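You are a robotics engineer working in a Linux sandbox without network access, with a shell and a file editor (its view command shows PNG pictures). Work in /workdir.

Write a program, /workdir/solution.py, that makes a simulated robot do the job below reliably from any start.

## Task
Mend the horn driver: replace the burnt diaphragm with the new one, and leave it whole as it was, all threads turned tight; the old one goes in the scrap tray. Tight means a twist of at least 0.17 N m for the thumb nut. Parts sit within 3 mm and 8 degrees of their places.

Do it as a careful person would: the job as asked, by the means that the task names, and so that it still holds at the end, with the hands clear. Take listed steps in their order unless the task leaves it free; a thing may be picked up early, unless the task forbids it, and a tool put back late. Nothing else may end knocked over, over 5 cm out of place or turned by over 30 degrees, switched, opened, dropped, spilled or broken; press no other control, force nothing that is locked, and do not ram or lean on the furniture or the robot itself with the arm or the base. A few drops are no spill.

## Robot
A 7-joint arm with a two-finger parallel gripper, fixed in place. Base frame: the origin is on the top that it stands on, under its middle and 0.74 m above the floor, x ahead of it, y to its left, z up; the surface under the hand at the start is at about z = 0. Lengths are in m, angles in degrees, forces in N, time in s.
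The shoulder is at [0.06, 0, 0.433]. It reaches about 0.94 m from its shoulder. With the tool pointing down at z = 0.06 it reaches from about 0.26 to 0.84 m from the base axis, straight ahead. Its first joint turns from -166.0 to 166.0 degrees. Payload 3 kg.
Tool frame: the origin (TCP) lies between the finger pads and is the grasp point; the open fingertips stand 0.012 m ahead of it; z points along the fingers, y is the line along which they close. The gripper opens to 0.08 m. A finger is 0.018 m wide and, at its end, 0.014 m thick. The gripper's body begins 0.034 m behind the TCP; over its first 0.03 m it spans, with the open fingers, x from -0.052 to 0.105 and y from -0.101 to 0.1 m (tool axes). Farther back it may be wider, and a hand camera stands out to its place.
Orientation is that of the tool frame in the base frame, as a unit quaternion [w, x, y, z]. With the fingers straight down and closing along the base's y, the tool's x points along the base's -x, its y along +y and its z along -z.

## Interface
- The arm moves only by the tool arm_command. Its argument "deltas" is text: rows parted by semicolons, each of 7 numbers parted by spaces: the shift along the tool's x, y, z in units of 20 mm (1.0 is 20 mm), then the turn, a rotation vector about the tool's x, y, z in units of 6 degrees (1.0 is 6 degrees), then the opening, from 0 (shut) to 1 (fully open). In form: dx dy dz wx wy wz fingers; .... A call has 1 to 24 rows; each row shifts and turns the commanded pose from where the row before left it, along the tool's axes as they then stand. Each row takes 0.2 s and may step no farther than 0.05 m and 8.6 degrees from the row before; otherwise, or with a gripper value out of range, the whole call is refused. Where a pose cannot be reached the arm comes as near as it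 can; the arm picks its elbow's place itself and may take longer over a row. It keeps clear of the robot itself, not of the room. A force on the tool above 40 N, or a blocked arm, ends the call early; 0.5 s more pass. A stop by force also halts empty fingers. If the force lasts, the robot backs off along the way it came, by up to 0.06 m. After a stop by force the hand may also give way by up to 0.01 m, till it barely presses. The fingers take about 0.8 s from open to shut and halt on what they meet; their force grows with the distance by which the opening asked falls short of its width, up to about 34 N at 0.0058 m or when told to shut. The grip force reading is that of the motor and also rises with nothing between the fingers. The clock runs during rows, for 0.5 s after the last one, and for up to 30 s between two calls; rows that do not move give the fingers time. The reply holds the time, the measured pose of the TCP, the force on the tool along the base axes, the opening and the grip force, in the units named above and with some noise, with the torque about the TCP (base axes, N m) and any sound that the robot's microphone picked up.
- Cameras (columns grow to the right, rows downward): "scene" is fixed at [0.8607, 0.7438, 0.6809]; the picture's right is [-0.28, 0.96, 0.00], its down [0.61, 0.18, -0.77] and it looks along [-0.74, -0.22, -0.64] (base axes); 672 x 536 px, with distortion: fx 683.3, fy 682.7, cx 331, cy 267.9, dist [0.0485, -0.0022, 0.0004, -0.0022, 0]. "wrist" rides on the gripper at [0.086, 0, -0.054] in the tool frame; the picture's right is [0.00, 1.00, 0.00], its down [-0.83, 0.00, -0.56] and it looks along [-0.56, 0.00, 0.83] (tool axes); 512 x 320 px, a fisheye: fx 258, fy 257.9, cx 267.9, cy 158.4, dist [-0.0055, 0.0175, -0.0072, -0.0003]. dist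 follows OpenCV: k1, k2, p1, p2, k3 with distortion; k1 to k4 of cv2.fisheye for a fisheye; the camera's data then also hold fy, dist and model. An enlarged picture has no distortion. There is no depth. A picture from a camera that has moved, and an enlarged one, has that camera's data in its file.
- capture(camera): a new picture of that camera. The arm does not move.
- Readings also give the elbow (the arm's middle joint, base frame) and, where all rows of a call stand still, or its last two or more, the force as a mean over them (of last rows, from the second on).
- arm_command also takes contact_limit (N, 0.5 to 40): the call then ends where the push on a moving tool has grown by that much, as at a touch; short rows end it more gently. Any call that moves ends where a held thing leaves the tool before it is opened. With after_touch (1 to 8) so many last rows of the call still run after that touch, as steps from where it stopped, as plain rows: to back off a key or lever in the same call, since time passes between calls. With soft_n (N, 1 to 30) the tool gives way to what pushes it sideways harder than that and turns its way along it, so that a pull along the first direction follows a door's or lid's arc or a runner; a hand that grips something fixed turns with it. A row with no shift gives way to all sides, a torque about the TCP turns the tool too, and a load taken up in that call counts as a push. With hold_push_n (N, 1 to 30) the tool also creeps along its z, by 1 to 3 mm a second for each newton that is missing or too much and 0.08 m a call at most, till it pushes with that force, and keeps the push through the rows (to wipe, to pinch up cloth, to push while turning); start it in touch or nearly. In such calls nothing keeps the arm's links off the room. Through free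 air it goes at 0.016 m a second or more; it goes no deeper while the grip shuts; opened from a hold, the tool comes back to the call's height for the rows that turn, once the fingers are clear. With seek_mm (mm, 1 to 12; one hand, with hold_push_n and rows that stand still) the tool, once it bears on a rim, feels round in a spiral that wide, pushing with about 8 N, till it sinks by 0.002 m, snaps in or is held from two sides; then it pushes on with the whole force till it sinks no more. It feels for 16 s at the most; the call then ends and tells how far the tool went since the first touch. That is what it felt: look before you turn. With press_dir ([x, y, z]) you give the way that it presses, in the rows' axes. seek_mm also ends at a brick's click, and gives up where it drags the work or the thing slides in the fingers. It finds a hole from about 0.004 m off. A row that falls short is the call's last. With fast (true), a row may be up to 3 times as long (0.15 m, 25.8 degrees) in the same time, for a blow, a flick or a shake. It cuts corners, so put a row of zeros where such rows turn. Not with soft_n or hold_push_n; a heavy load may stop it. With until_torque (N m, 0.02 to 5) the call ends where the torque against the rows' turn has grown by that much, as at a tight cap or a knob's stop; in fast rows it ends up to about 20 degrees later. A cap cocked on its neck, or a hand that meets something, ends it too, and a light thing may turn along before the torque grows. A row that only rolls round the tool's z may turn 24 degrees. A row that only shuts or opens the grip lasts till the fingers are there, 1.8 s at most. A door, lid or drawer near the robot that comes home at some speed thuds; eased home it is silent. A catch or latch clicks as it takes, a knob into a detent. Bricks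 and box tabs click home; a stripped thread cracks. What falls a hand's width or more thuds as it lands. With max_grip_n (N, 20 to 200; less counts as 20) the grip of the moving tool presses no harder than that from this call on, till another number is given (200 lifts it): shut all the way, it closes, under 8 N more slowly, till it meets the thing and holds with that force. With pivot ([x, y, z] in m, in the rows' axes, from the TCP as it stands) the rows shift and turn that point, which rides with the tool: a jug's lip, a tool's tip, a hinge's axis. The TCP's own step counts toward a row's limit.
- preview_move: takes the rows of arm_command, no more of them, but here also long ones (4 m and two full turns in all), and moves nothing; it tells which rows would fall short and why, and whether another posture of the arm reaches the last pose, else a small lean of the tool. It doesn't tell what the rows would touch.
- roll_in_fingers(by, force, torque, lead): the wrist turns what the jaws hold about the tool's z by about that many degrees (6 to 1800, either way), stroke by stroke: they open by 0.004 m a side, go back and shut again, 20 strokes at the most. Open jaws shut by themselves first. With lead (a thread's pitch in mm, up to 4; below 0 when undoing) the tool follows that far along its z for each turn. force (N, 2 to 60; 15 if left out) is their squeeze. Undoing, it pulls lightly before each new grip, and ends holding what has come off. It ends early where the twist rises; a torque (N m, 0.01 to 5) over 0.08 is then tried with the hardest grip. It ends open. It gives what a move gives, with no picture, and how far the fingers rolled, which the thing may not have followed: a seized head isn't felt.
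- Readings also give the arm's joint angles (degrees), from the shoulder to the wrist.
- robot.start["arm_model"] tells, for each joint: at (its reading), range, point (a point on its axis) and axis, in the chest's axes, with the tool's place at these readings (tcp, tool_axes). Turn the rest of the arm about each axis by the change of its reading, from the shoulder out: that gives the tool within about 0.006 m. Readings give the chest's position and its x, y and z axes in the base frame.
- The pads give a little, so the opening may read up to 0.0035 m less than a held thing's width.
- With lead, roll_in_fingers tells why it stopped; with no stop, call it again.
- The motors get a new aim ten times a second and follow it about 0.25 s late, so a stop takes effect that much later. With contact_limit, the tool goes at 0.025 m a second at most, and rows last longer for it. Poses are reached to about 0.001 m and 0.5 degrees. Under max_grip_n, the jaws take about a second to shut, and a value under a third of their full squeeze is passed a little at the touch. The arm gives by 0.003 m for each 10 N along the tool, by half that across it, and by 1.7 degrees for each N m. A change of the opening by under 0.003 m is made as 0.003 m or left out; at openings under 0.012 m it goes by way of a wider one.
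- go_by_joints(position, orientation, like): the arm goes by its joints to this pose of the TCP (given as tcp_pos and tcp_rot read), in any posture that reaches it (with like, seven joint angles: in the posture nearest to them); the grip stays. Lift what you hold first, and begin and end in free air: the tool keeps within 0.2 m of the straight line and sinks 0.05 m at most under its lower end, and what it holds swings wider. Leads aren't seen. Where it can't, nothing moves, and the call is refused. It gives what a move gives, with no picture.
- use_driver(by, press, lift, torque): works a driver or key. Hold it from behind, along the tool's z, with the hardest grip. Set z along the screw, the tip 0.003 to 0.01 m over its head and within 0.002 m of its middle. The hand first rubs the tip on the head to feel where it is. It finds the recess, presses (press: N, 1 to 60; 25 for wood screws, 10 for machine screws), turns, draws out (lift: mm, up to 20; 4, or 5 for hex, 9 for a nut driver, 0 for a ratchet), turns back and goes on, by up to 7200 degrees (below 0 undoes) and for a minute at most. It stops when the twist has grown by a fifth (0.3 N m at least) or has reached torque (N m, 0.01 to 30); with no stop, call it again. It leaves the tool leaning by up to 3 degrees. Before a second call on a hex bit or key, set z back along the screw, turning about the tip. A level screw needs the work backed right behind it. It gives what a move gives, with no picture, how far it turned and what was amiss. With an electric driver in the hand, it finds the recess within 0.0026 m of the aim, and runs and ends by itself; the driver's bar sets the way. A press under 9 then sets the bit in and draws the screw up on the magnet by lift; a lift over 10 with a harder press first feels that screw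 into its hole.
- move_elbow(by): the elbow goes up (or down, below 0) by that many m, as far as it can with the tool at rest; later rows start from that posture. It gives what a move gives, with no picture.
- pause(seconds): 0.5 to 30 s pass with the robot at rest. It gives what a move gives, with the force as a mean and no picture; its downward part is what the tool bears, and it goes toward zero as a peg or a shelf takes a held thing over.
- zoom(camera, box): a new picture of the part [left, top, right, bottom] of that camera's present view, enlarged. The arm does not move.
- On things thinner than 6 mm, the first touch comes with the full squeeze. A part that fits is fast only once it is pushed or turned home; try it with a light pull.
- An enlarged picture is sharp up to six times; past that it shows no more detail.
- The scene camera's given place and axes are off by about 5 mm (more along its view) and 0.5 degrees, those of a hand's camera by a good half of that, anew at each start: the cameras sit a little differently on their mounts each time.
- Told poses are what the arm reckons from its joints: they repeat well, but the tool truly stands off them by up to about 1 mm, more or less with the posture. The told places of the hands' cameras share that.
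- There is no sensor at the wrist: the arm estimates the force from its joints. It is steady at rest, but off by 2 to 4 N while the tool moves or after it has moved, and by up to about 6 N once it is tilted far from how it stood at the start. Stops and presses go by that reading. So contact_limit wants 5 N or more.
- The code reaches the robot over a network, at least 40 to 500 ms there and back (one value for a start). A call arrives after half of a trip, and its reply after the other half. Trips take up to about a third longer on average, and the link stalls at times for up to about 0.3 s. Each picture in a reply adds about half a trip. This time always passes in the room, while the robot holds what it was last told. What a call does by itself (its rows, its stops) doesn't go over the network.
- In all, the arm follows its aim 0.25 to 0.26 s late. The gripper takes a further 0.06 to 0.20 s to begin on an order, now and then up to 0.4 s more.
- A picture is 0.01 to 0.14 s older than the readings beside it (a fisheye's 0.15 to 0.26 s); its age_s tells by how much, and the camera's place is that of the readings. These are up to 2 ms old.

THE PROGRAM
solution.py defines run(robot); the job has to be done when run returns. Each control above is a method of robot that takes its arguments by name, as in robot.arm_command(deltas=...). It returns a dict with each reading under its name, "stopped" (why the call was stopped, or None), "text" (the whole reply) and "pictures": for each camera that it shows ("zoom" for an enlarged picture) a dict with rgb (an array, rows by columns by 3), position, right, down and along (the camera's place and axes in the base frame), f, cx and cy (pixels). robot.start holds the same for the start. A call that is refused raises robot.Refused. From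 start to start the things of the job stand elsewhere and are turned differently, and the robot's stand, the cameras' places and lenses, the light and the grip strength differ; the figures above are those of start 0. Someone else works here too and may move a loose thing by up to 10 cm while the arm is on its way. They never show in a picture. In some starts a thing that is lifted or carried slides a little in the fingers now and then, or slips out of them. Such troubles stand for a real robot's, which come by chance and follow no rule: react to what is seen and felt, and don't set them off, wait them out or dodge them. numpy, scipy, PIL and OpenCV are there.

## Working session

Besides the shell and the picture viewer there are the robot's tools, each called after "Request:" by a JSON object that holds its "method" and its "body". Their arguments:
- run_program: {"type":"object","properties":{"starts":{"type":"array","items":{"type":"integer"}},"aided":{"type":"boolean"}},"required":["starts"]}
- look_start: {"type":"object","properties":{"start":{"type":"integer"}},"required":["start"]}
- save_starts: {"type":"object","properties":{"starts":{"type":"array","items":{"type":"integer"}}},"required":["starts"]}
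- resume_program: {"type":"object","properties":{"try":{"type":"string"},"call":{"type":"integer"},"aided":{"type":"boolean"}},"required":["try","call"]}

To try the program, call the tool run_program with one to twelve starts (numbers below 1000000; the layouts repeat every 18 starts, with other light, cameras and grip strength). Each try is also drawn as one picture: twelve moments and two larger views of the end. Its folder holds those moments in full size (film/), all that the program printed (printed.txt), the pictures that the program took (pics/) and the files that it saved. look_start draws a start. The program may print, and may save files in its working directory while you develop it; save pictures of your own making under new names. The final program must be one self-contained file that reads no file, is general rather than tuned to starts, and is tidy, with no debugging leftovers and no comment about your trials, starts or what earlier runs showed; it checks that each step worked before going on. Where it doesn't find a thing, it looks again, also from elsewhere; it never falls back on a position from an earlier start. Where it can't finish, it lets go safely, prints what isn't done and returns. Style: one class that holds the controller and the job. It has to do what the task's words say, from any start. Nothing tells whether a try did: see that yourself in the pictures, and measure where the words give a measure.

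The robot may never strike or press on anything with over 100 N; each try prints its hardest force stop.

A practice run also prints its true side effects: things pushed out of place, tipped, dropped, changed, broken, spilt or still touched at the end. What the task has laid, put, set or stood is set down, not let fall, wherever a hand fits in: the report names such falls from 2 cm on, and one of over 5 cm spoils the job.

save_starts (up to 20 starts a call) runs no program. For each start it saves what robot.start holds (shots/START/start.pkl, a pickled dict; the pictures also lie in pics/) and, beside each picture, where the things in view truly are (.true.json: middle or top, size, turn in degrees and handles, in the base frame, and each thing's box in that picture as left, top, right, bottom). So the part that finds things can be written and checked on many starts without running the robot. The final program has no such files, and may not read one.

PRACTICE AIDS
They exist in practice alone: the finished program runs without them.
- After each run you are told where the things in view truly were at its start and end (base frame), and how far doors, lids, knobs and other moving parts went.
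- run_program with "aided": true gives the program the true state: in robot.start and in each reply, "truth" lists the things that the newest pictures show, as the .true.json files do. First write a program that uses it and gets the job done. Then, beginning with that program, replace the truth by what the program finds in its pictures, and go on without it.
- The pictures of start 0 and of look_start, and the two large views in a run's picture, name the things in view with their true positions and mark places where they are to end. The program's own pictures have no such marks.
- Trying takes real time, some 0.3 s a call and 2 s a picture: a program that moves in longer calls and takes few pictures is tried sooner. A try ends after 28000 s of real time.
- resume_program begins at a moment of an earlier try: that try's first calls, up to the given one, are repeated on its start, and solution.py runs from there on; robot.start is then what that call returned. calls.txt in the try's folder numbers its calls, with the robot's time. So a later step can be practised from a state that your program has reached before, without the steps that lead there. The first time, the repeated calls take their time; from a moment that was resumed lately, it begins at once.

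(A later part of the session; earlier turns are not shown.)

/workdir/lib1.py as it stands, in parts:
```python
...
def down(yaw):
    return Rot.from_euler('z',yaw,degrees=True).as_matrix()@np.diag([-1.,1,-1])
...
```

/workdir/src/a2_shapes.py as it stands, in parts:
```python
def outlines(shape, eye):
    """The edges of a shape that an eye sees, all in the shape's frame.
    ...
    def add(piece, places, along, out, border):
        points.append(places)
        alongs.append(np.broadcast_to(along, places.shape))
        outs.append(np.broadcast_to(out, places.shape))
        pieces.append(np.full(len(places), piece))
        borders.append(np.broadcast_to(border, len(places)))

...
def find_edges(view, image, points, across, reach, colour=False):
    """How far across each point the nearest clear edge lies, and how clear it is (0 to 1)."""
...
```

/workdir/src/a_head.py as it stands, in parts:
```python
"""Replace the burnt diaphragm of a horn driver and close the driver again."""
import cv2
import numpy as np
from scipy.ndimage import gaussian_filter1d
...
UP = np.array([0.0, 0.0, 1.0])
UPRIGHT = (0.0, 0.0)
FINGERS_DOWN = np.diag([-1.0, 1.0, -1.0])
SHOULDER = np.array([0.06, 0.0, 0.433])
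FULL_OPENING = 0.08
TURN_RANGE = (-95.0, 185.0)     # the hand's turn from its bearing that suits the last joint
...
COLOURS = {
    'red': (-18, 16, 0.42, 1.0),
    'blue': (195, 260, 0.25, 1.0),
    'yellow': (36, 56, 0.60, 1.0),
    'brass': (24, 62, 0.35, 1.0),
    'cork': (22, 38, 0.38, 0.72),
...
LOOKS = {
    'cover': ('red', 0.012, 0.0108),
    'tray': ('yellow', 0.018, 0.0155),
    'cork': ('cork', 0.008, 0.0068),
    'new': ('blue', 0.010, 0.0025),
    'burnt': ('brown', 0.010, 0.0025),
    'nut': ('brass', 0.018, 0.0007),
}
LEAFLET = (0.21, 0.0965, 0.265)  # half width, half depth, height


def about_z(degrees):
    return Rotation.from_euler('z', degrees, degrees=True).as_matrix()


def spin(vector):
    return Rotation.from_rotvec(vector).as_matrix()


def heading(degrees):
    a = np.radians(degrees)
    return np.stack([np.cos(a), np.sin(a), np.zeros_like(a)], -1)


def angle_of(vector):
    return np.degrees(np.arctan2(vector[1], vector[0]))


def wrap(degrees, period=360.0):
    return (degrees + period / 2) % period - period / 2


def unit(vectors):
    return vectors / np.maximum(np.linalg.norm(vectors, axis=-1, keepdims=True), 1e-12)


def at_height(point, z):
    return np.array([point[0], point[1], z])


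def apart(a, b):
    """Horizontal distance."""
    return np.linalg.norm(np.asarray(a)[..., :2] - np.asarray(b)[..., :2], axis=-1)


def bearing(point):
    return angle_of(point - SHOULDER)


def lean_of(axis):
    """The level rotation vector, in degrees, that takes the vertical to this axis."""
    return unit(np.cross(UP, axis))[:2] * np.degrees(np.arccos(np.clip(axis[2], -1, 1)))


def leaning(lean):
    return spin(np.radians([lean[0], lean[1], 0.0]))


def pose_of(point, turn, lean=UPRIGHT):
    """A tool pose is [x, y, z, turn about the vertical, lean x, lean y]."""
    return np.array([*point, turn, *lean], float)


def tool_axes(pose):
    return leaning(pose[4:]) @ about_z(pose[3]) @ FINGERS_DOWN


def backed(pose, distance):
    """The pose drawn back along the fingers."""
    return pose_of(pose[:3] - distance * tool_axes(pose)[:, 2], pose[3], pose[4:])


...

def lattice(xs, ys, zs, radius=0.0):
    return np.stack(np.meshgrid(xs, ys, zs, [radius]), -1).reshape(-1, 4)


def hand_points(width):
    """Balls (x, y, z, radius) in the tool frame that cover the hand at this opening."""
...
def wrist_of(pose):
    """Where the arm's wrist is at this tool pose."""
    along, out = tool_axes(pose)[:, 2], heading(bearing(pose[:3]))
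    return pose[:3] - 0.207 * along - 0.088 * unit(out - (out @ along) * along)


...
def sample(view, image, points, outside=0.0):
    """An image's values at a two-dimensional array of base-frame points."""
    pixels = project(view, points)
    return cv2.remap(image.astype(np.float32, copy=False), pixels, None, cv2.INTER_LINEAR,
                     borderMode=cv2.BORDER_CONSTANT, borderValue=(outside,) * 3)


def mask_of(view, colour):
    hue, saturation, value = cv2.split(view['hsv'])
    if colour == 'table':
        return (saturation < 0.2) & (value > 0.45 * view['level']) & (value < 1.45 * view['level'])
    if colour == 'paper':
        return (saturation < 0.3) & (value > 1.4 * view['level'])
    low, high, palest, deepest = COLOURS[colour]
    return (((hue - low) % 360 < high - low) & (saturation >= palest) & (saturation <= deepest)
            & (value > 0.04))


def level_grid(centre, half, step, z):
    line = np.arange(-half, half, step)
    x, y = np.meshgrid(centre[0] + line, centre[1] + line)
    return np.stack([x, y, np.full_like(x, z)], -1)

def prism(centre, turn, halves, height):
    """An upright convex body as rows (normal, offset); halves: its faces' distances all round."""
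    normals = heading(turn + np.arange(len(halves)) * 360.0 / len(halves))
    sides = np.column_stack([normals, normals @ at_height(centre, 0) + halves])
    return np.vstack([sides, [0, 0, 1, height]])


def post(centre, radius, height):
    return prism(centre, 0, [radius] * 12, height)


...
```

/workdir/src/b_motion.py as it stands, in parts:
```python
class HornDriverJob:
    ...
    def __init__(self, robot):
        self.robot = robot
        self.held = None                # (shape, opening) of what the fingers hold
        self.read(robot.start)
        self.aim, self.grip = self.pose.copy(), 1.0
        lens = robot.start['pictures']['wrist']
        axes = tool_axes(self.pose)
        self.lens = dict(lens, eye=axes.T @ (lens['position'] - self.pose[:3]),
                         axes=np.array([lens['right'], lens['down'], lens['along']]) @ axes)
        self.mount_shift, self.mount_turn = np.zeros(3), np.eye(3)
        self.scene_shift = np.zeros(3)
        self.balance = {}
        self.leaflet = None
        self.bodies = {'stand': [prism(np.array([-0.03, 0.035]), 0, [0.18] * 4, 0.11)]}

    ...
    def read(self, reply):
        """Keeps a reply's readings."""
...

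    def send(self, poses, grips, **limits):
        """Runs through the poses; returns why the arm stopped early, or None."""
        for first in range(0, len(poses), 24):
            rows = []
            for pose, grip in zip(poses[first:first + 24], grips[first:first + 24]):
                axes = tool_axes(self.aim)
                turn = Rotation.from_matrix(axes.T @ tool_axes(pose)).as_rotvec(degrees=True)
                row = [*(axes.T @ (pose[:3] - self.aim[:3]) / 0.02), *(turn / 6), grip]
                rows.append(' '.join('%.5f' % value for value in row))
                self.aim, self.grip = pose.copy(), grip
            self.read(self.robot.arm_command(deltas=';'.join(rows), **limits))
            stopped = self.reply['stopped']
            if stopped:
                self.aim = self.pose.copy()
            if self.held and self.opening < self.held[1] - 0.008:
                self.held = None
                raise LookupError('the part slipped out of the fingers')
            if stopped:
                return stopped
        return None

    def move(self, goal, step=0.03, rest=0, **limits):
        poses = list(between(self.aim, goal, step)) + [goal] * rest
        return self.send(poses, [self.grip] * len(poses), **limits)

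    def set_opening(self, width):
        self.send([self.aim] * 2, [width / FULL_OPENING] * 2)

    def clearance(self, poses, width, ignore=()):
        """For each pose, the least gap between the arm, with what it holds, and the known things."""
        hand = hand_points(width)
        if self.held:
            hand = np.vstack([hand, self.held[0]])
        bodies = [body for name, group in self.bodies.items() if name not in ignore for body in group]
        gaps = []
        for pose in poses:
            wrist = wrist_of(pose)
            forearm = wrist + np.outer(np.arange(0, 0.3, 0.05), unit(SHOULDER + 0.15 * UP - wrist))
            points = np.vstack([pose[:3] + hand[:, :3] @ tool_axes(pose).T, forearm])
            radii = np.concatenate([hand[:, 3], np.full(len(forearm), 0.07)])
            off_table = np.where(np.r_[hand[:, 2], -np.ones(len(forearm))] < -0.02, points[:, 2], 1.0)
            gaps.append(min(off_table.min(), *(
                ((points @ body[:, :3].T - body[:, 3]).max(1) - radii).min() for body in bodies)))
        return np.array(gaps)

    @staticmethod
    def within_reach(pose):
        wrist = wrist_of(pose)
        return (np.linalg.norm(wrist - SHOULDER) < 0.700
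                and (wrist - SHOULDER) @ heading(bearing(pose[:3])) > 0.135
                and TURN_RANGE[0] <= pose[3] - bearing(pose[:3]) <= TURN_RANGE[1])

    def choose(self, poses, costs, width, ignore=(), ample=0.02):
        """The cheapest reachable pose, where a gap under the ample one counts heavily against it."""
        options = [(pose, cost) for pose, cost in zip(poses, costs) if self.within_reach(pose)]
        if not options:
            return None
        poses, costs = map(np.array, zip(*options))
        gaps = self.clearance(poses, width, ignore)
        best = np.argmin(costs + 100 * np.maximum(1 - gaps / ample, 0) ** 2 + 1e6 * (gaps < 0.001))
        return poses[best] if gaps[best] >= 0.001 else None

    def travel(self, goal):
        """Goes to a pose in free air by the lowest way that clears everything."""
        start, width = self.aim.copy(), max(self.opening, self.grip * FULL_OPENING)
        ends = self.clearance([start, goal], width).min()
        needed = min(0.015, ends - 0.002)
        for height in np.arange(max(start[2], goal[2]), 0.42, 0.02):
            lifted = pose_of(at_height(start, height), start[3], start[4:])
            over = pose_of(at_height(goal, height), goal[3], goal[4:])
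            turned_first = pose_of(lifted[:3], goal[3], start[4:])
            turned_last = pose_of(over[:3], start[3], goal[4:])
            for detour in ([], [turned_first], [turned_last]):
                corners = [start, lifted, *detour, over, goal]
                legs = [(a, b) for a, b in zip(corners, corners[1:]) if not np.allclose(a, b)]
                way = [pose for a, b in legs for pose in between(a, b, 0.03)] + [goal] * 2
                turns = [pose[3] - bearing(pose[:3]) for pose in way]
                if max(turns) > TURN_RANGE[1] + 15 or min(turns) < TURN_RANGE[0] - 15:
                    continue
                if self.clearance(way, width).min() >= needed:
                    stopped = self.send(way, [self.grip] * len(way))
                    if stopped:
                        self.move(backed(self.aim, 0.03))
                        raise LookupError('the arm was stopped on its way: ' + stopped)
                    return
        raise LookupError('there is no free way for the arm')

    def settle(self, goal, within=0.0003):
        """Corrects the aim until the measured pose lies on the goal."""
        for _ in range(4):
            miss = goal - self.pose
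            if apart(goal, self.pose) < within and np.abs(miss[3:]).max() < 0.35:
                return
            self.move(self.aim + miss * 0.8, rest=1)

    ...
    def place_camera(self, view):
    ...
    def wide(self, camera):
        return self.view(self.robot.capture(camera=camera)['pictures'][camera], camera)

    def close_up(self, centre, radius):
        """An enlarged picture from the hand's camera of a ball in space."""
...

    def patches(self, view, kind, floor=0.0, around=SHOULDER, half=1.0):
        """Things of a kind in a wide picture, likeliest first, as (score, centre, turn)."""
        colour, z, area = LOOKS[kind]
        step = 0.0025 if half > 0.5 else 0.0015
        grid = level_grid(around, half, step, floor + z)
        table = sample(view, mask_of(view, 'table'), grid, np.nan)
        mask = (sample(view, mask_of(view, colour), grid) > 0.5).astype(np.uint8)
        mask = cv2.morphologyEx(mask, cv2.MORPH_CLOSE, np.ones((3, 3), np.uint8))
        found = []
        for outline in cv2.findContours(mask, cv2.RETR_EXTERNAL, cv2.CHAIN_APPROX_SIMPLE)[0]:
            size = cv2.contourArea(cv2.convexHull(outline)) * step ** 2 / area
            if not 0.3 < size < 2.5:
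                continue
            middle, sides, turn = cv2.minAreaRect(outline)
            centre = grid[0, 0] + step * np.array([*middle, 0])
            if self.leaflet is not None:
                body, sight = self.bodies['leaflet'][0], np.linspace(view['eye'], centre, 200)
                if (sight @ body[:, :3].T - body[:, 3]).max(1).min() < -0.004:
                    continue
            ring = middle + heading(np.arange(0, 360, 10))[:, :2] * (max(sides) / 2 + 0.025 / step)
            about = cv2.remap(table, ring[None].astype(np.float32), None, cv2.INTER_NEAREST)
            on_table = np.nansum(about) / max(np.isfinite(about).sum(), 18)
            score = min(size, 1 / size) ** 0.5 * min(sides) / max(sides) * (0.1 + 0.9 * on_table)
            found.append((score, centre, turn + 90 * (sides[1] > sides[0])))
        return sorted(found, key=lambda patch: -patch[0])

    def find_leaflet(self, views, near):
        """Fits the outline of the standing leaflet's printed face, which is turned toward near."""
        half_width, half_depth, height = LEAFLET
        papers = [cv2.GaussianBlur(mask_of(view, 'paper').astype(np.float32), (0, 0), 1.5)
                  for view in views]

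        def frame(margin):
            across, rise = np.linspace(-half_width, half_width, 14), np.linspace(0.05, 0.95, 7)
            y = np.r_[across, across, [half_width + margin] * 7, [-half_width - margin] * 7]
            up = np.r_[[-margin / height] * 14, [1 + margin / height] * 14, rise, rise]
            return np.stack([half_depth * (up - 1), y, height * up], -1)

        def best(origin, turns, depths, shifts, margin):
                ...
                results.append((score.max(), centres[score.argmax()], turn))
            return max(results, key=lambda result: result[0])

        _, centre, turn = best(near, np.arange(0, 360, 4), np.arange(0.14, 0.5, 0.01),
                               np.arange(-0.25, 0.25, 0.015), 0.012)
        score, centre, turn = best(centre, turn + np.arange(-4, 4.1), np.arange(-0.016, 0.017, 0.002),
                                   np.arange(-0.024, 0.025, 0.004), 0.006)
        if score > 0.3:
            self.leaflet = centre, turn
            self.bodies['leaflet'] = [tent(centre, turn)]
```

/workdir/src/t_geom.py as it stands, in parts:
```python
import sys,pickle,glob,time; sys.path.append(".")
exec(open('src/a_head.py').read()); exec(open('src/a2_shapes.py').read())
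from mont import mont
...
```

View /workdir/v/a.png

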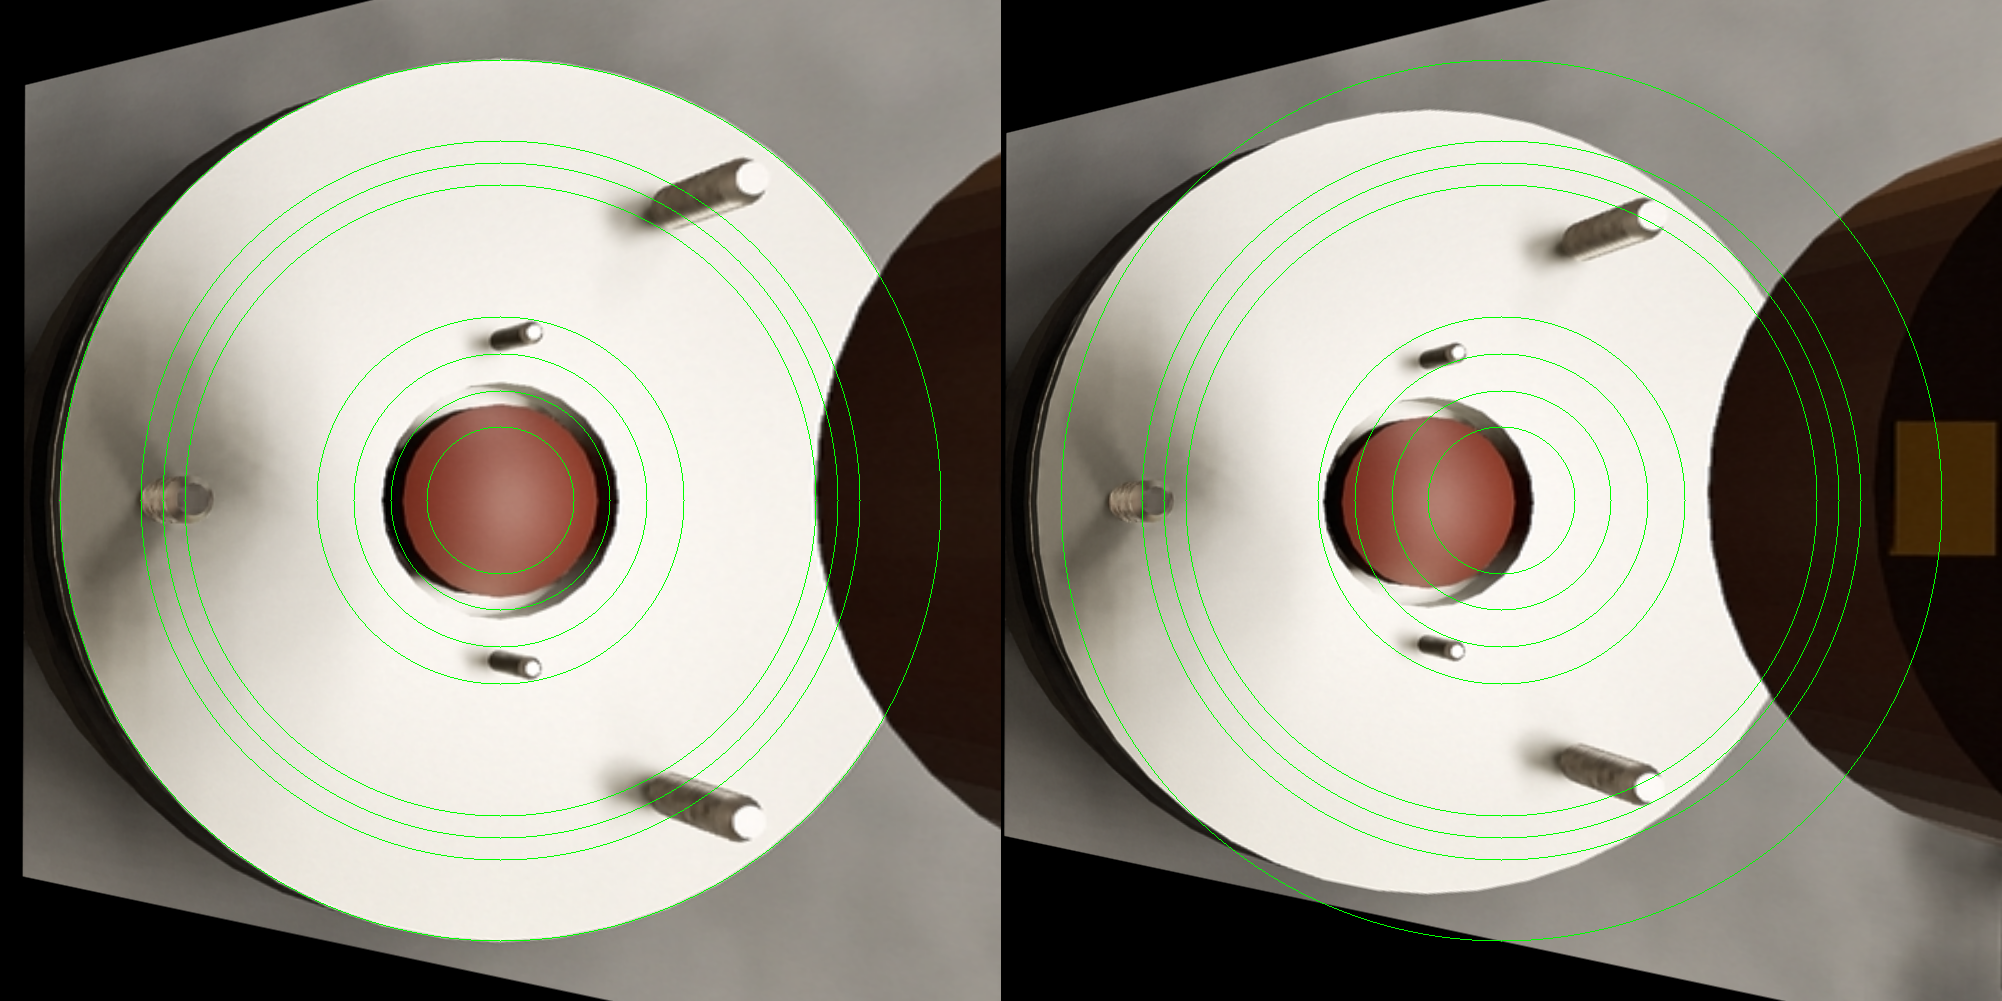

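```bash
cd /workdir && grep -h -i "fall short" runs/*/printed.txt | cut -c1-330 | sort | uniq | head -6; grep -h -o "stopped: [^|]*" runs/*/printed.txt | cut -c1-130 | sed -E 's/[0-9.]+/N/g' | cut -c1-90| sort | uniq -c | sort -rn | head; grep -h roll runs/018_start4/printed.txt | head -3 | cut -c1-600; sed -n 60,66p runs/010_start4/calls.txt | cut -c1-200
```

```text
{'stopped': None, 'text': 'would fall short: row 2 (row 2: the arm is stretched; short by 0.177 m and 0.0 degrees; no clear posture reaches the last pose from here)', 'would fall short': 'row 2 (row 2: the arm is stretched; short by 0.177 m and 0.0 degrees; no clear posture reaches the last pose from here)', 'truth': [{'name': '
      1 stopped: the twist at the wrist rose to the torque asked for cmd [ N -N  N] psi N
      1 stopped: the twist at the wrist rose to the torque asked for cmd [ N -N  N ] psi N
      1 stopped: the twist at the wrist rose to the torque asked for cmd [ N -N   N] psi N
      1 stopped: the twist at the wrist rose to the torque asked for cmd [ N  -N  N] psi N
      1 stopped: the force on the tool passed its limit at N N (the readings are from after the st
      1 stopped: it turns too hard,or the strokes slip,at about N N m cmd [ N  -N  N] psi N
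      1 stopped: it has come off its thread and is still held 
roll None | time_s: 1014.1 pos: [0.244,-0.3551,0.0898] force: [0.0,0.2,-1.2] mean force: [0.06,0.17,-1.25] T: [0.1,-0.12,0.0] opening: 0.0377 grip_force: 0.0 q: [-77.0,27.8,6.2,148.8,-38.4,4.6,-128.2] stops so far: 2,the hardest at 40 N fingers rolled: 68.0 strokes: 3 stopped: it turns too hard,or the strokes slip,at about 0.37 N m cmd [ 0.244  -0.3551  0.0898] psi 95.1
roll 0.1 | time_s: 1028.3 pos: [0.244,-0.3553,0.0895] force: [2.2,2.0,-1.1] mean force: [2.3,2.0,-1.06] T: [-0.13,0.16,0.21] opening: 0.0382 grip_force: 0.0 q: [-76.8,27.8,6.1,148.7,-38.3,4.6,-127.1] stops so far: 2,the hardest at 40 N fingers rolled: 1.0 strokes: 2 stopped: the twist at the wrist rose to the torque asked for cmd [ 0.244  -0.3553  0.0895] psi 93.9
roll 0.17 | time_s: 1043.2 pos: [0.2439,-0.3554,0.0893] force: [1.8,0.2,0.1] mean force: [1.86,0.2,0.1] T: [0.02,0.01,0.14] opening: 0.0382 grip_force: 0.1 q: [-76.5,27.8,5.9,148.8,-37.6,4.5,-124.8] stops so far: 2,the hardest at 40 N fingers rolled: 2.0 strokes: 2 stopped: the twist at the wrist rose to the torque asked for cmd [ 0.2439 -0.3554  0.0893] psi 91.0
60 243.1 s arm_command
61 243.5 s capture
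62 245.9 s arm_command
63 246.3 s zoom
64 248.5 s arm_command
65 250.3 s arm_command
66 250.7 s zoom
```

```bash
cd /workdir && df -h . | tail -1 && python3 - <<'E'
s=open('src/a_head.py').read()
s=s.replace('''    'nut': ('brass', 0.018, 0.0007),
}
''','''    'nut': ('brass', 0.018, 0.0007),
    'pole': ('red', 0.0, 0.00053),
}
''')
s=s.replace('''LEAFLET = (0.21, 0.0965, 0.265)  # half width, half depth, height
''','''LEAFLET = (0.21, 0.0965, 0.265)  # half width, half depth, height
TRAY = (0.065, 0.055, 0.028, 0.004)  # half length, half width, height, floor

# A shape is a list of upright pieces (x, y, bottom, top, radius, colour); one without height is a
# circle on a face. A part's origin is the middle of the piece by which it is gripped.
STUDS = [(0.0, 0.046), (-0.03984, -0.023), (0.03984, -0.023)]
PIN_RADIUS = 0.02175
MAGNET_TOP, STUD_TOP = 0.049, 0.065


def diaphragm(colour):
    shape = [(0, 0, -0.00675, 0.00675, 0.026, colour), (0, 0, 0.00675, 0.00675, 0.0175, None)]
    shape += [(x, 0, 0.00675, 0.00675, 0.0018, None) for x in (-PIN_RADIUS, PIN_RADIUS)]
    return dict(shape=shape, width=0.052, depth=0.0095, seat=0.05575, entry=0.007, period=180)


# width: in the jaws; depth: of the origin ahead of the TCP; seat: the origin's height when it is
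# put on the driver; entry: how far it slides down its pins or studs; period: of its symmetry.
PARTS = {
    'nut': dict(shape=[(0, 0, -0.0255, -0.0055, 0.006, 'brass'), (0, 0, -0.0055, 0.0045, 0.0125, 'brass'),
                       (0, 0, 0.0055, 0.0055, 0.0115, None)],
                width=0.025, depth=0.0015, seat=0.0827, entry=0.003, period=None),
    'cover': dict(shape=[(0, 0, -0.013, -0.0083, 0.058, 'red'), (0, 0, -0.0083, 0.0078, 0.030, None),
                         *[(x, y, -0.0083, -0.0083, 0.0035, None) for x, y in STUDS]],
                  width=0.060, depth=0.007, seat=0.0653, entry=0.013, period=120),
    'new': diaphragm('blue'),
    'burnt': diaphragm('brown'),
}
NUTS = ('first nut', 'second nut', 'third nut')
THREAD_LENGTH = 0.0056          # how much higher than tight a nut stands when it is set on its stud
NUT_GRIP_HEIGHT = 0.089         # keeps the fingertips above the cover's boss
NUT_OPENING = 0.034
STROKE = (-75.0, 165.0)         # the hand's turn from its bearing at the two ends of a stroke
TIGHT = 0.2                     # N m

COARSE = (0.010, 0.007, 0.005, 0.003)   # how far edges are looked for in the rounds of a fit
MEDIUM = (0.003, 0.002, 0.0015)
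FINE = (0.0015, 0.001, 0.0007, 0.0007)
''')
s=s.replace('''def mask_of(view, colour):
    hue, saturation, value = cv2.split(view['hsv'])
    if colour == 'table':
        return (saturation < 0.2) & (value > 0.45 * view['level']) & (value < 1.45 * view['level'])
    if colour == 'paper':
        return (saturation < 0.3) & (value > 1.4 * view['level'])
    low, high, palest, deepest = COLOURS[colour]
    return (((hue - low) % 360 < high - low) & (saturation >= palest) & (saturation <= deepest)
            & (value > 0.04))
''','''def mask_of(view, colour):
    """1 where the picture has this colour, else 0."""
    if colour not in view:
        hue, saturation, value = cv2.split(view['hsv'])
        if colour == 'table':
            mask = (saturation < 0.2) & (value > 0.45 * view['level']) & (value < 1.45 * view['level'])
        elif colour == 'paper':
            mask = (saturation < 0.3) & (value > 1.4 * view['level'])
        else:
            low, high, palest, deepest = COLOURS[colour]
            mask = (((hue - low) % 360 < high - low) & (saturation >= palest) & (saturation <= deepest)
                    & (value > 0.04))
        view[colour] = mask.astype(np.float32)
    return view[colour]
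''')
s=s.replace('''def lattice(''','''def raised(pose, height):
    return pose + [0, 0, height, 0, 0, 0]


def poses_for(point, axes):
    """The poses with these tool axes at this point that lie in the last joint's range."""
    lean = lean_of(-axes[:, 2])
    turn = wrap(angle_of(leaning(lean).T @ -axes[:, 0]) - bearing(point) - np.mean(TURN_RANGE))
    return pose_of(point, bearing(point) + np.mean(TURN_RANGE) + turn, lean)


def tilt_of(axes):
    return np.degrees(np.arccos(np.clip(axes[2, 2], -1, 1)))


def lattice(''').replace('''def poses_for(point, axes):
    """The poses with these tool axes at this point that lie in the last joint's range."""''','''def pose_with(point, axes):
    """The pose with these tool axes at this point, turned the way that the last joint allows."""''')
s+='''

def gap_to(body, points):
    """About how far points lie outside a convex body; below zero inside it."""
    return (points @ body[:, :3].T - body[:, 3]).max(-1)


def kind_of(name):
    return 'nut' if name in NUTS else name


def shifted(shape, x, y, z):
    return [(px + x, py + y, bottom + z, top + z, *rest) for px, py, bottom, top, *rest in shape]


def round_pieces(shape):
    return [piece for piece in shape if piece[0] == piece[1] == 0]


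def rim_points(shape):
    """Points round the rims of a shape's solid pieces."""
    ring = heading(np.arange(0, 360, 15))
    return np.vstack([[x, y, z] + radius * ring for x, y, bottom, top, radius, _ in shape
                      if top > bottom for z in (bottom, top)])


def bodies_of(shape, centre, axes):
    """Upright posts that enclose a shape's solid pieces."""
    clouds = [centre + rim_points([piece]) @ axes.T for piece in shape if piece[3] > piece[2]]
    return [post(cloud.mean(0), max(apart(cloud, cloud.mean(0)).max(), 0.004), cloud[:, 2].max())
            for cloud in clouds]
'''
open('src/a_head.py','w').write(s)

s=open('src/b_motion.py').read()
s=s.replace('''        self.held = None                # (shape, opening) of what the fingers hold
''','''        self.held = None                # the name of the part in the fingers
        self.in_hand = None             # its centre and axes in the tool frame
''')
s=s.replace('''        self.leaflet = None
        self.bodies =''','''        self.table_views = []
        self.driver = None              # the magnet's centre and axes
        self.pins = 0.0                 # the pins' direction from the magnet's x
        self.tray = None                # its centre and turn
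        self.fitted = {*NUTS, 'cover', 'burnt'}
        self.places = {}                # each part's centre and axes when it was last seen
        self.bodies =''')
s=s.replace('''            if self.held and self.opening < self.held[1] - 0.008:
                self.held = None
                raise LookupError('the part slipped out of the fingers')
''','''            if self.held and self.opening < 0.004:
                name = self.let_go()
                raise LookupError(f'the {name} slipped out of the fingers')
''')
a=s.index('    def clearance('); b=s.index('    def travel(')
s=s[:a]+'''    def clearance(self, pose, balls, ignore=None):
        """The least gap between the arm, whose hand these balls cover, and the known things."""
        wrist = wrist_of(pose)
        forearm = wrist + np.outer(np.arange(0, 0.3, 0.05), unit(SHOULDER + 0.15 * UP - wrist))
        points = np.vstack([pose[:3] + balls[:, :3] @ tool_axes(pose).T, forearm])
        radii = np.concatenate([balls[:, 3], np.full(len(forearm), 0.07)])
        fingers = np.concatenate([balls[:, 2] > -0.02, np.zeros(len(forearm), bool)])
        gaps = [(points[:, 2] * np.where(fingers, 8, 1)).min()]
        gaps += [(gap_to(body, points) - radii).min()
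                 for name, bodies in self.bodies.items() if name != ignore for body in bodies]
        return min(gaps)

    @staticmethod
    def within_reach(pose):
        wrist = wrist_of(pose)
        return (np.linalg.norm(wrist - SHOULDER) < 0.705
                and (wrist - SHOULDER) @ heading(bearing(pose[:3])) > 0.135
                and TURN_RANGE[0] <= pose[3] - bearing(pose[:3]) <= TURN_RANGE[1]
                and np.linalg.norm(pose[4:]) <= 50)

    def arm_reaches(self, pose):
        """Asks the robot whether it gets to a pose from above."""
        way = [self.aim, *np.linspace(raised(self.aim, 0.03), raised(pose, 0.05), 6), pose]
        rows = ';'.join(self.row(a, b, self.grip) for a, b in zip(way, way[1:]))
        verdict = str(self.robot.preview_move(deltas=rows).get('would fall short'))
        return not any(f'row {number}' in verdict for number in (len(way) - 2, len(way) - 1))

    def choose(self, options, width, ignore=None):
        """The best of (cost, pose) that the arm reaches; a narrow gap counts heavily against one."""
        balls = hand_points(width)
        queue = [(cost, index, False) for index, (cost, _) in enumerate(options)]
        heapq.heapify(queue)
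        asked = 0
        while queue and asked < 25:
            cost, index, rated = heapq.heappop(queue)
            pose = options[index][1]
            if rated:
                asked += 1
                if self.arm_reaches(pose):
                    return pose
            elif self.within_reach(pose):
                gap = self.clearance(pose, balls, ignore)
                if gap > 0.001:
                    heapq.heappush(queue, (cost + 50 * max(1 - gap / 0.015, 0) ** 2, index, True))
        return None

'''+s[b:]
s=s.replace('''                axes = tool_axes(self.aim)
                turn = Rotation.from_matrix(axes.T @ tool_axes(pose)).as_rotvec(degrees=True)
                row = [*(axes.T @ (pose[:3] - self.aim[:3]) / 0.02), *(turn / 6), grip]
                rows.append(' '.join('%.5f' % value for value in row))
''','''                rows.append(self.row(self.aim, pose, grip))
''')
s=s.replace('''    def send(''','''    @staticmethod
    def row(start, end, grip):
        axes = tool_axes(start)
        shift = axes.T @ (end[:3] - start[:3])
        turn = Rotation.from_matrix(axes.T @ tool_axes(end)).as_rotvec(degrees=True)
        return ' '.join('%.5f' % value for value in (*(shift / 0.02), *(turn / 6), grip))

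    def send(''')
s=s.replace('''        start, width = self.aim.copy(), max(self.opening, self.grip * FULL_OPENING)
        ends = self.clearance([start, goal], width).min()
        needed = min(0.015, ends - 0.002)
''','''        start, balls = self.aim.copy(), hand_points(max(self.opening, self.grip * FULL_OPENING))
        if self.held:
            centre, axes = self.in_hand
            load = centre + rim_points(PARTS[kind_of(self.held)]['shape']) @ axes.T
            balls = np.vstack([balls, np.column_stack([load, np.zeros(len(load))])])
        needed = min(0.012, min(self.clearance(end, balls) for end in (start, goal)) - 0.002)
''').replace("if self.clearance(way, width).min() >= needed:","if all(self.clearance(pose, balls) >= needed for pose in way):")
s=s.replace('''    def patches(self, view, kind, floor=0.0, around=SHOULDER, half=1.0):
        """Things of a kind in a wide picture, likeliest first, as (score, centre, turn)."""
        colour, z, area = LOOKS[kind]
''','''    def patches(self, view, name, floor=0.0, around=SHOULDER, half=1.0):
        """Things that look like this one in a wide picture, likeliest first: (score, centre, turn)."""
        colour, z, area = LOOKS[kind_of(name)]
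        others = ['leaflet', *(nut for nut in NUTS if name in NUTS and nut != name)]
        if floor == 0 and name in (*NUTS, 'burnt', 'new'):
            others.append('magnet')
        screens = [body for other in others for body in self.bodies.get(other, [])]
''').replace('''            if self.leaflet is not None:
                body, sight = self.bodies['leaflet'][0], np.linspace(view['eye'], centre, 200)
                if (sight @ body[:, :3].T - body[:, 3]).max(1).min() < -0.004:
                    continue
''','''            sight = np.linspace(view['eye'], centre, 400)
            if any(gap_to(body, sight).min() < -0.003 for body in screens):
                continue
''').replace("            self.leaflet = centre, turn\n","").replace("mask_of(view, 'paper').astype(np.float32), (0, 0), 1.5)\n                  for","mask_of(view, 'paper'), (0, 0), 1.5) for")
open('src/b_motion.py','w').write(s)
s=open('src/a_head.py').read().replace('import cv2\n','import heapq\n\nimport cv2\n'); open('src/a_head.py','w').write(s)
E
cat > src/c_fit.py <<'E'

    # ---------------------------------------------------------------- fitting shapes

    def fit(self, shape, place, views, freedom, reaches, colour=False, frame=np.eye(3), calibrate=False):
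        """Moves a shape until its edges lie on those of the pictures.

        freedom tells how far it may shift along and turn about the axes of frame (m, radians).
        With colour, the borders of its coloured pieces are used; with calibrate, the hand camera's
        mount is corrected too. Returns the place and the share of edges that were found there.
        """
        centre, axes = place
        spread = np.r_[freedom, np.repeat([0.002, 0.004], 3) * calibrate]
        moved = np.zeros(12)
        for reach in reaches:
            slopes, offsets, weights = [], [], []
            for view in views:
                points, across, pieces, borders = outlines(shape, axes.T @ (view['eye'] - centre))
                points, across, image = centre + points @ axes.T, across @ axes.T, view['image']
                if colour:
                    tint = next(piece[5] for piece in shape if piece[5])
                    use = borders & np.array([piece[5] == tint for piece in shape])[pieces]
                    points, across, image = points[use], across[use], mask_of(view, tint)
                if not len(points):
                    return place, 0.0
                offset, weight = find_edges(view, image, points, across, reach, colour)
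                slopes.append(np.hstack([across @ frame, np.cross(points - centre, across) @ frame,
                                         -across @ view['tool'],
                                         -np.cross(points - view['eye'], across) @ view['tool']]))
                offsets.append(offset)
                weights.append(weight)
            slopes, offsets, weights = map(np.concatenate, (slopes, offsets, weights))
            slopes, step = slopes * spread / reach, np.zeros(12)
            for tolerance in (1.0, 0.7, 0.5, 0.35, 0.35):
                trust = 4 * weights / (1 + ((offsets / reach - slopes @ step) / tolerance) ** 2) ** 2
                step = np.linalg.solve(slopes.T @ (slopes * trust[:, None]) + np.eye(12),
                                       slopes.T @ (trust * offsets / reach) - moved)
            moved += step
            step *= spread
            centre, axes = centre + frame @ step[:3], spin(frame @ step[3:6]) @ axes
            if calibrate:
                self.mount_shift += step[6:9]
                self.mount_turn = spin(step[9:]) @ self.mount_turn
                for view in views:
                    self.place_camera(view)
        return (centre, axes), np.mean((weights > 0.15) & (np.abs(offsets) < 0.6 * reach))

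    @staticmethod
    def contrast(shape, place, views):
        """How well the edges of a shape's off-centre pieces show at this place."""
        centre, axes = place
        marks = np.array([bool(piece[0] or piece[1]) for piece in shape])
        steps = []
        for view in views:
            points, across, pieces, _ = outlines(shape, axes.T @ (view['eye'] - centre))
            pairs = points[:, None] + np.array([[-0.0008], [0.0008]]) * across[:, None]
            seen = sample(view, view['image'], centre + pairs @ axes.T, np.nan)[marks[pieces]]
            steps += list(np.linalg.norm(seen[:, 0] - seen[:, 1], axis=1) / (seen.max((1, 2)) + 0.1))
        return np.mean(np.minimum(np.nan_to_num(steps), 0.4)) if steps else 0.0

    def turned_to_fit(self, shape, place, views, turns):
        """The turn about its own axis, of those given, at which a shape's marks show best."""
        centre, axes = place
        return max(turns, key=lambda turn: self.contrast(shape, (centre, axes @ about_z(turn)), views))

    def fit_loose(self, kind, views, centre, turn):
        """The place of a part that lies near this centre in any attitude."""
        shape, period = PARTS[kind]['shape'], PARTS[kind]['period']
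        leans = [UPRIGHT] + [heading(way)[:2] * (75 if kind == 'nut' else 22) for way in range(0, 360, 40)]
        leans += [(180, 0)] * (kind == 'nut')
        freedom, tries = [0.01, 0.01, 0.01, 0.3, 0.3, 0.3], []
        for lean in leans:
            place = centre, leaning(lean) @ about_z(turn)
            if kind == 'nut':
                place = centre + 0.007 * place[1][:, 2], place[1]
            place, _ = self.fit(round_pieces(shape), place, views, freedom, COARSE, colour=True)
            tries.append(self.fit(round_pieces(shape), place, views, freedom, MEDIUM + FINE))
        (centre, axes), support = max(tries, key=lambda result: result[1])
        axes = leaning(lean_of(axes[:, 2])) @ about_z(turn)
        if period:
            turns = np.arange(-period / 2, period / 2, 1.0)
            axes = axes @ about_z(self.turned_to_fit(shape, (centre, axes), views, turns))
            return self.fit(shape, (centre, axes), views, freedom, FINE)
        return (centre, axes), support

    def driver_shape(self):
        """What shows of the driver with the parts that are on it now."""
        if 'cover' in self.fitted:
            shape = shifted(round_pieces(PARTS['cover']['shape']), 0, 0, PARTS['cover']['seat'])
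            floor = shape[0][3]
        else:
            floor = MAGNET_TOP
            shape = [(0, 0, floor, floor, 0.0605, None)]
            for kind in self.fitted:
                shape += shifted(round_pieces(PARTS[kind]['shape']), 0, 0, PARTS[kind]['seat'])
            if not self.fitted:
                shape += [(0, 0, floor, floor, 0.013, 'red'), (0, 0, floor, floor, 0.016, None)]
                shape += self.pin_shape(self.pins)
        for nut, (x, y) in zip(NUTS, STUDS):
            if nut in self.fitted:
                head = [(*piece[:5], None) for piece in PARTS['nut']['shape'][1:]]
                shape += shifted(head, x, y, PARTS['nut']['seat'])
            else:
                shape += [(x, y, floor, STUD_TOP - 0.0008, 0.003, None),
                          (x, y, STUD_TOP, STUD_TOP, 0.0022, None)]
        return shape

    @staticmethod
    def pin_shape(turn):
        return [(*(side * PIN_RADIUS * heading(turn)[:2]), MAGNET_TOP, MAGNET_TOP + 0.007, 0.0015, None)
                for side in (-1, 1)]

    def fit_driver(self, views, near=None, calibrate=False):
        """Fits the driver from its last place, or afresh near a point; tells whether it fits."""
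        shape, place = self.driver_shape(), self.driver
        sliding, turning = [0.01, 0.01, 0, 0, 0, 0], [0.005, 0.005, 0, 0, 0, 0.05]
        if near is not None:
            place = at_height(near, 0), np.eye(3) if place is None else place[1]
            place, _ = self.fit(shape, place, views, sliding, COARSE, colour=True, calibrate=calibrate)
        place, _ = self.fit(round_pieces(shape), place, views, sliding, MEDIUM, calibrate=calibrate)
        turns = np.arange(-4, 4.1, 0.5) if near is None else np.arange(-60, 60, 0.7)
        place = place[0], place[1] @ about_z(self.turned_to_fit(shape, place, views, turns))
        if not self.fitted:
            self.pins = max((0, 60, 120), key=lambda turn: self.contrast(self.pin_shape(turn), place, views))
            shape = self.driver_shape()
        place, support = self.fit(shape, place, views, turning, FINE, calibrate=calibrate)
        if support < 0.35:
            return False
        self.driver = centre, axes = place
        self.bodies['magnet'] = [post(centre, 0.063, MAGNET_TOP)] + [
            post(centre + axes @ [x, y, 0], 0.004, STUD_TOP) for x, y in STUDS]
        for name in self.fitted:
            self.note(name, self.seat_of(name))
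        return True

    def seat_of(self, name):
        """A part's centre and axes when it is home on the driver."""
        centre, axes = self.driver
        x, y = STUDS[NUTS.index(name)] if name in NUTS else (0, 0)
        turn = self.pins if name in ('new', 'burnt') else 0
        return centre + axes @ [x, y, PARTS[kind_of(name)]['seat']], axes @ about_z(turn)

    def note(self, name, place):
        self.places[name] = place
        self.bodies[name] = bodies_of(PARTS[kind_of(name)]['shape'], *place)

    # ---------------------------------------------------------------- finding things

    def hover(self, point, height, turn=None, unlike=None):
        """Brings the hand over a point to look at it: at about this turn, or far from that one."""
        way, options = bearing(point), []
        for offset in np.arange(TURN_RANGE[0] + 5, TURN_RANGE[1], 15):
            if unlike is None:
                cost = 0.03 * abs(way + offset - (self.aim[3] if turn is None else turn))
            else:
                cost = 0.1 * abs(abs(way + offset - unlike) - 120)
            for lean in (0, 10, 20, -10, -20, -30):
                for extra in (0, 0.03, 0.07):
                    pose = pose_of(point, way + offset, heading(way - 90)[:2] * lean)
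                    options.append((cost + 0.5 * abs(lean) + 150 * extra, backed(pose, height + extra)))
        pose = self.choose(options, FULL_OPENING)
        if pose is not None:
            self.travel(pose)
        return pose is not None

    def sightings(self, name, last, floor=0.0):
        """Places at which to look for a thing: where it was, then wherever a wider look shows it."""
        if last is not None:
            yield last
        middle = 0.0 if self.driver is None else bearing(self.driver[0])
        outlooks = [None] + [at_height(last, 0.0)] * (last is not None) + [
            at_height(SHOULDER, 0.0) + 0.5 * heading(middle + turn) for turn in (0, -35, 35, -70, 70)]
        for outlook in outlooks:
            if outlook is not None and not self.hover(outlook, 0.33, bearing(outlook)):
                continue
            for camera in ('scene',) if outlook is None else ('wrist', 'scene'):
                for score, centre, _ in self.patches(self.wide(camera), name, floor)[:2]:
                    if score > 0.15 or floor > 0 and score > 0.05:
                        yield centre

    def see_cork(self, view, around):
        for score, centre, turn in self.patches(view, 'cork', 0, around, 0.25)[:1]:
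            if score > 0.55:
                self.bodies['cork'] = [prism(centre, turn, [0.041] * 4, 0.010), post(centre, 0.024, 0.018)]

    def see_tray(self, view, least):
        """Notes the tray if it shows well enough in this picture."""
        half_length, half_width, height, floor = TRAY
        for score, centre, turn in self.patches(view, 'tray')[:1]:
            if score > least:
                self.tray = at_height(centre, floor), turn
                self.bodies['tray'] = [
                    prism(centre + (out - 0.002) * heading(turn + side), turn + side, [0.004, span] * 2, height)
                    for side, out, span in zip((0, 90, 180, 270), [half_length, half_width] * 2,
                                               [half_width, half_length] * 2)]
                return True
        return False

    def see_driver(self, turn=None):
        """Looks at the driver from above and notes its exact place."""
        self.hover(at_height(self.driver[0], 0.06), 0.08, turn)
        if self.fit_driver([self.close_up(at_height(self.driver[0], 0.06), 0.068)]):
            return
        top = next((kind for kind in ('cover', 'new', 'burnt') if kind in self.fitted), 'pole')
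        for near in self.sightings(top, self.driver[0], MAGNET_TOP):
            if self.hover(at_height(near, 0.06), 0.12):
                for _, centre, _ in self.patches(self.wide('wrist'), top, MAGNET_TOP, near, 0.2)[:1]:
                    self.hover(at_height(centre, 0.06), 0.08, turn)
                    if self.fit_driver([self.close_up(at_height(centre, 0.06), 0.075)], centre):
                        return
        raise LookupError('the driver is not to be seen')

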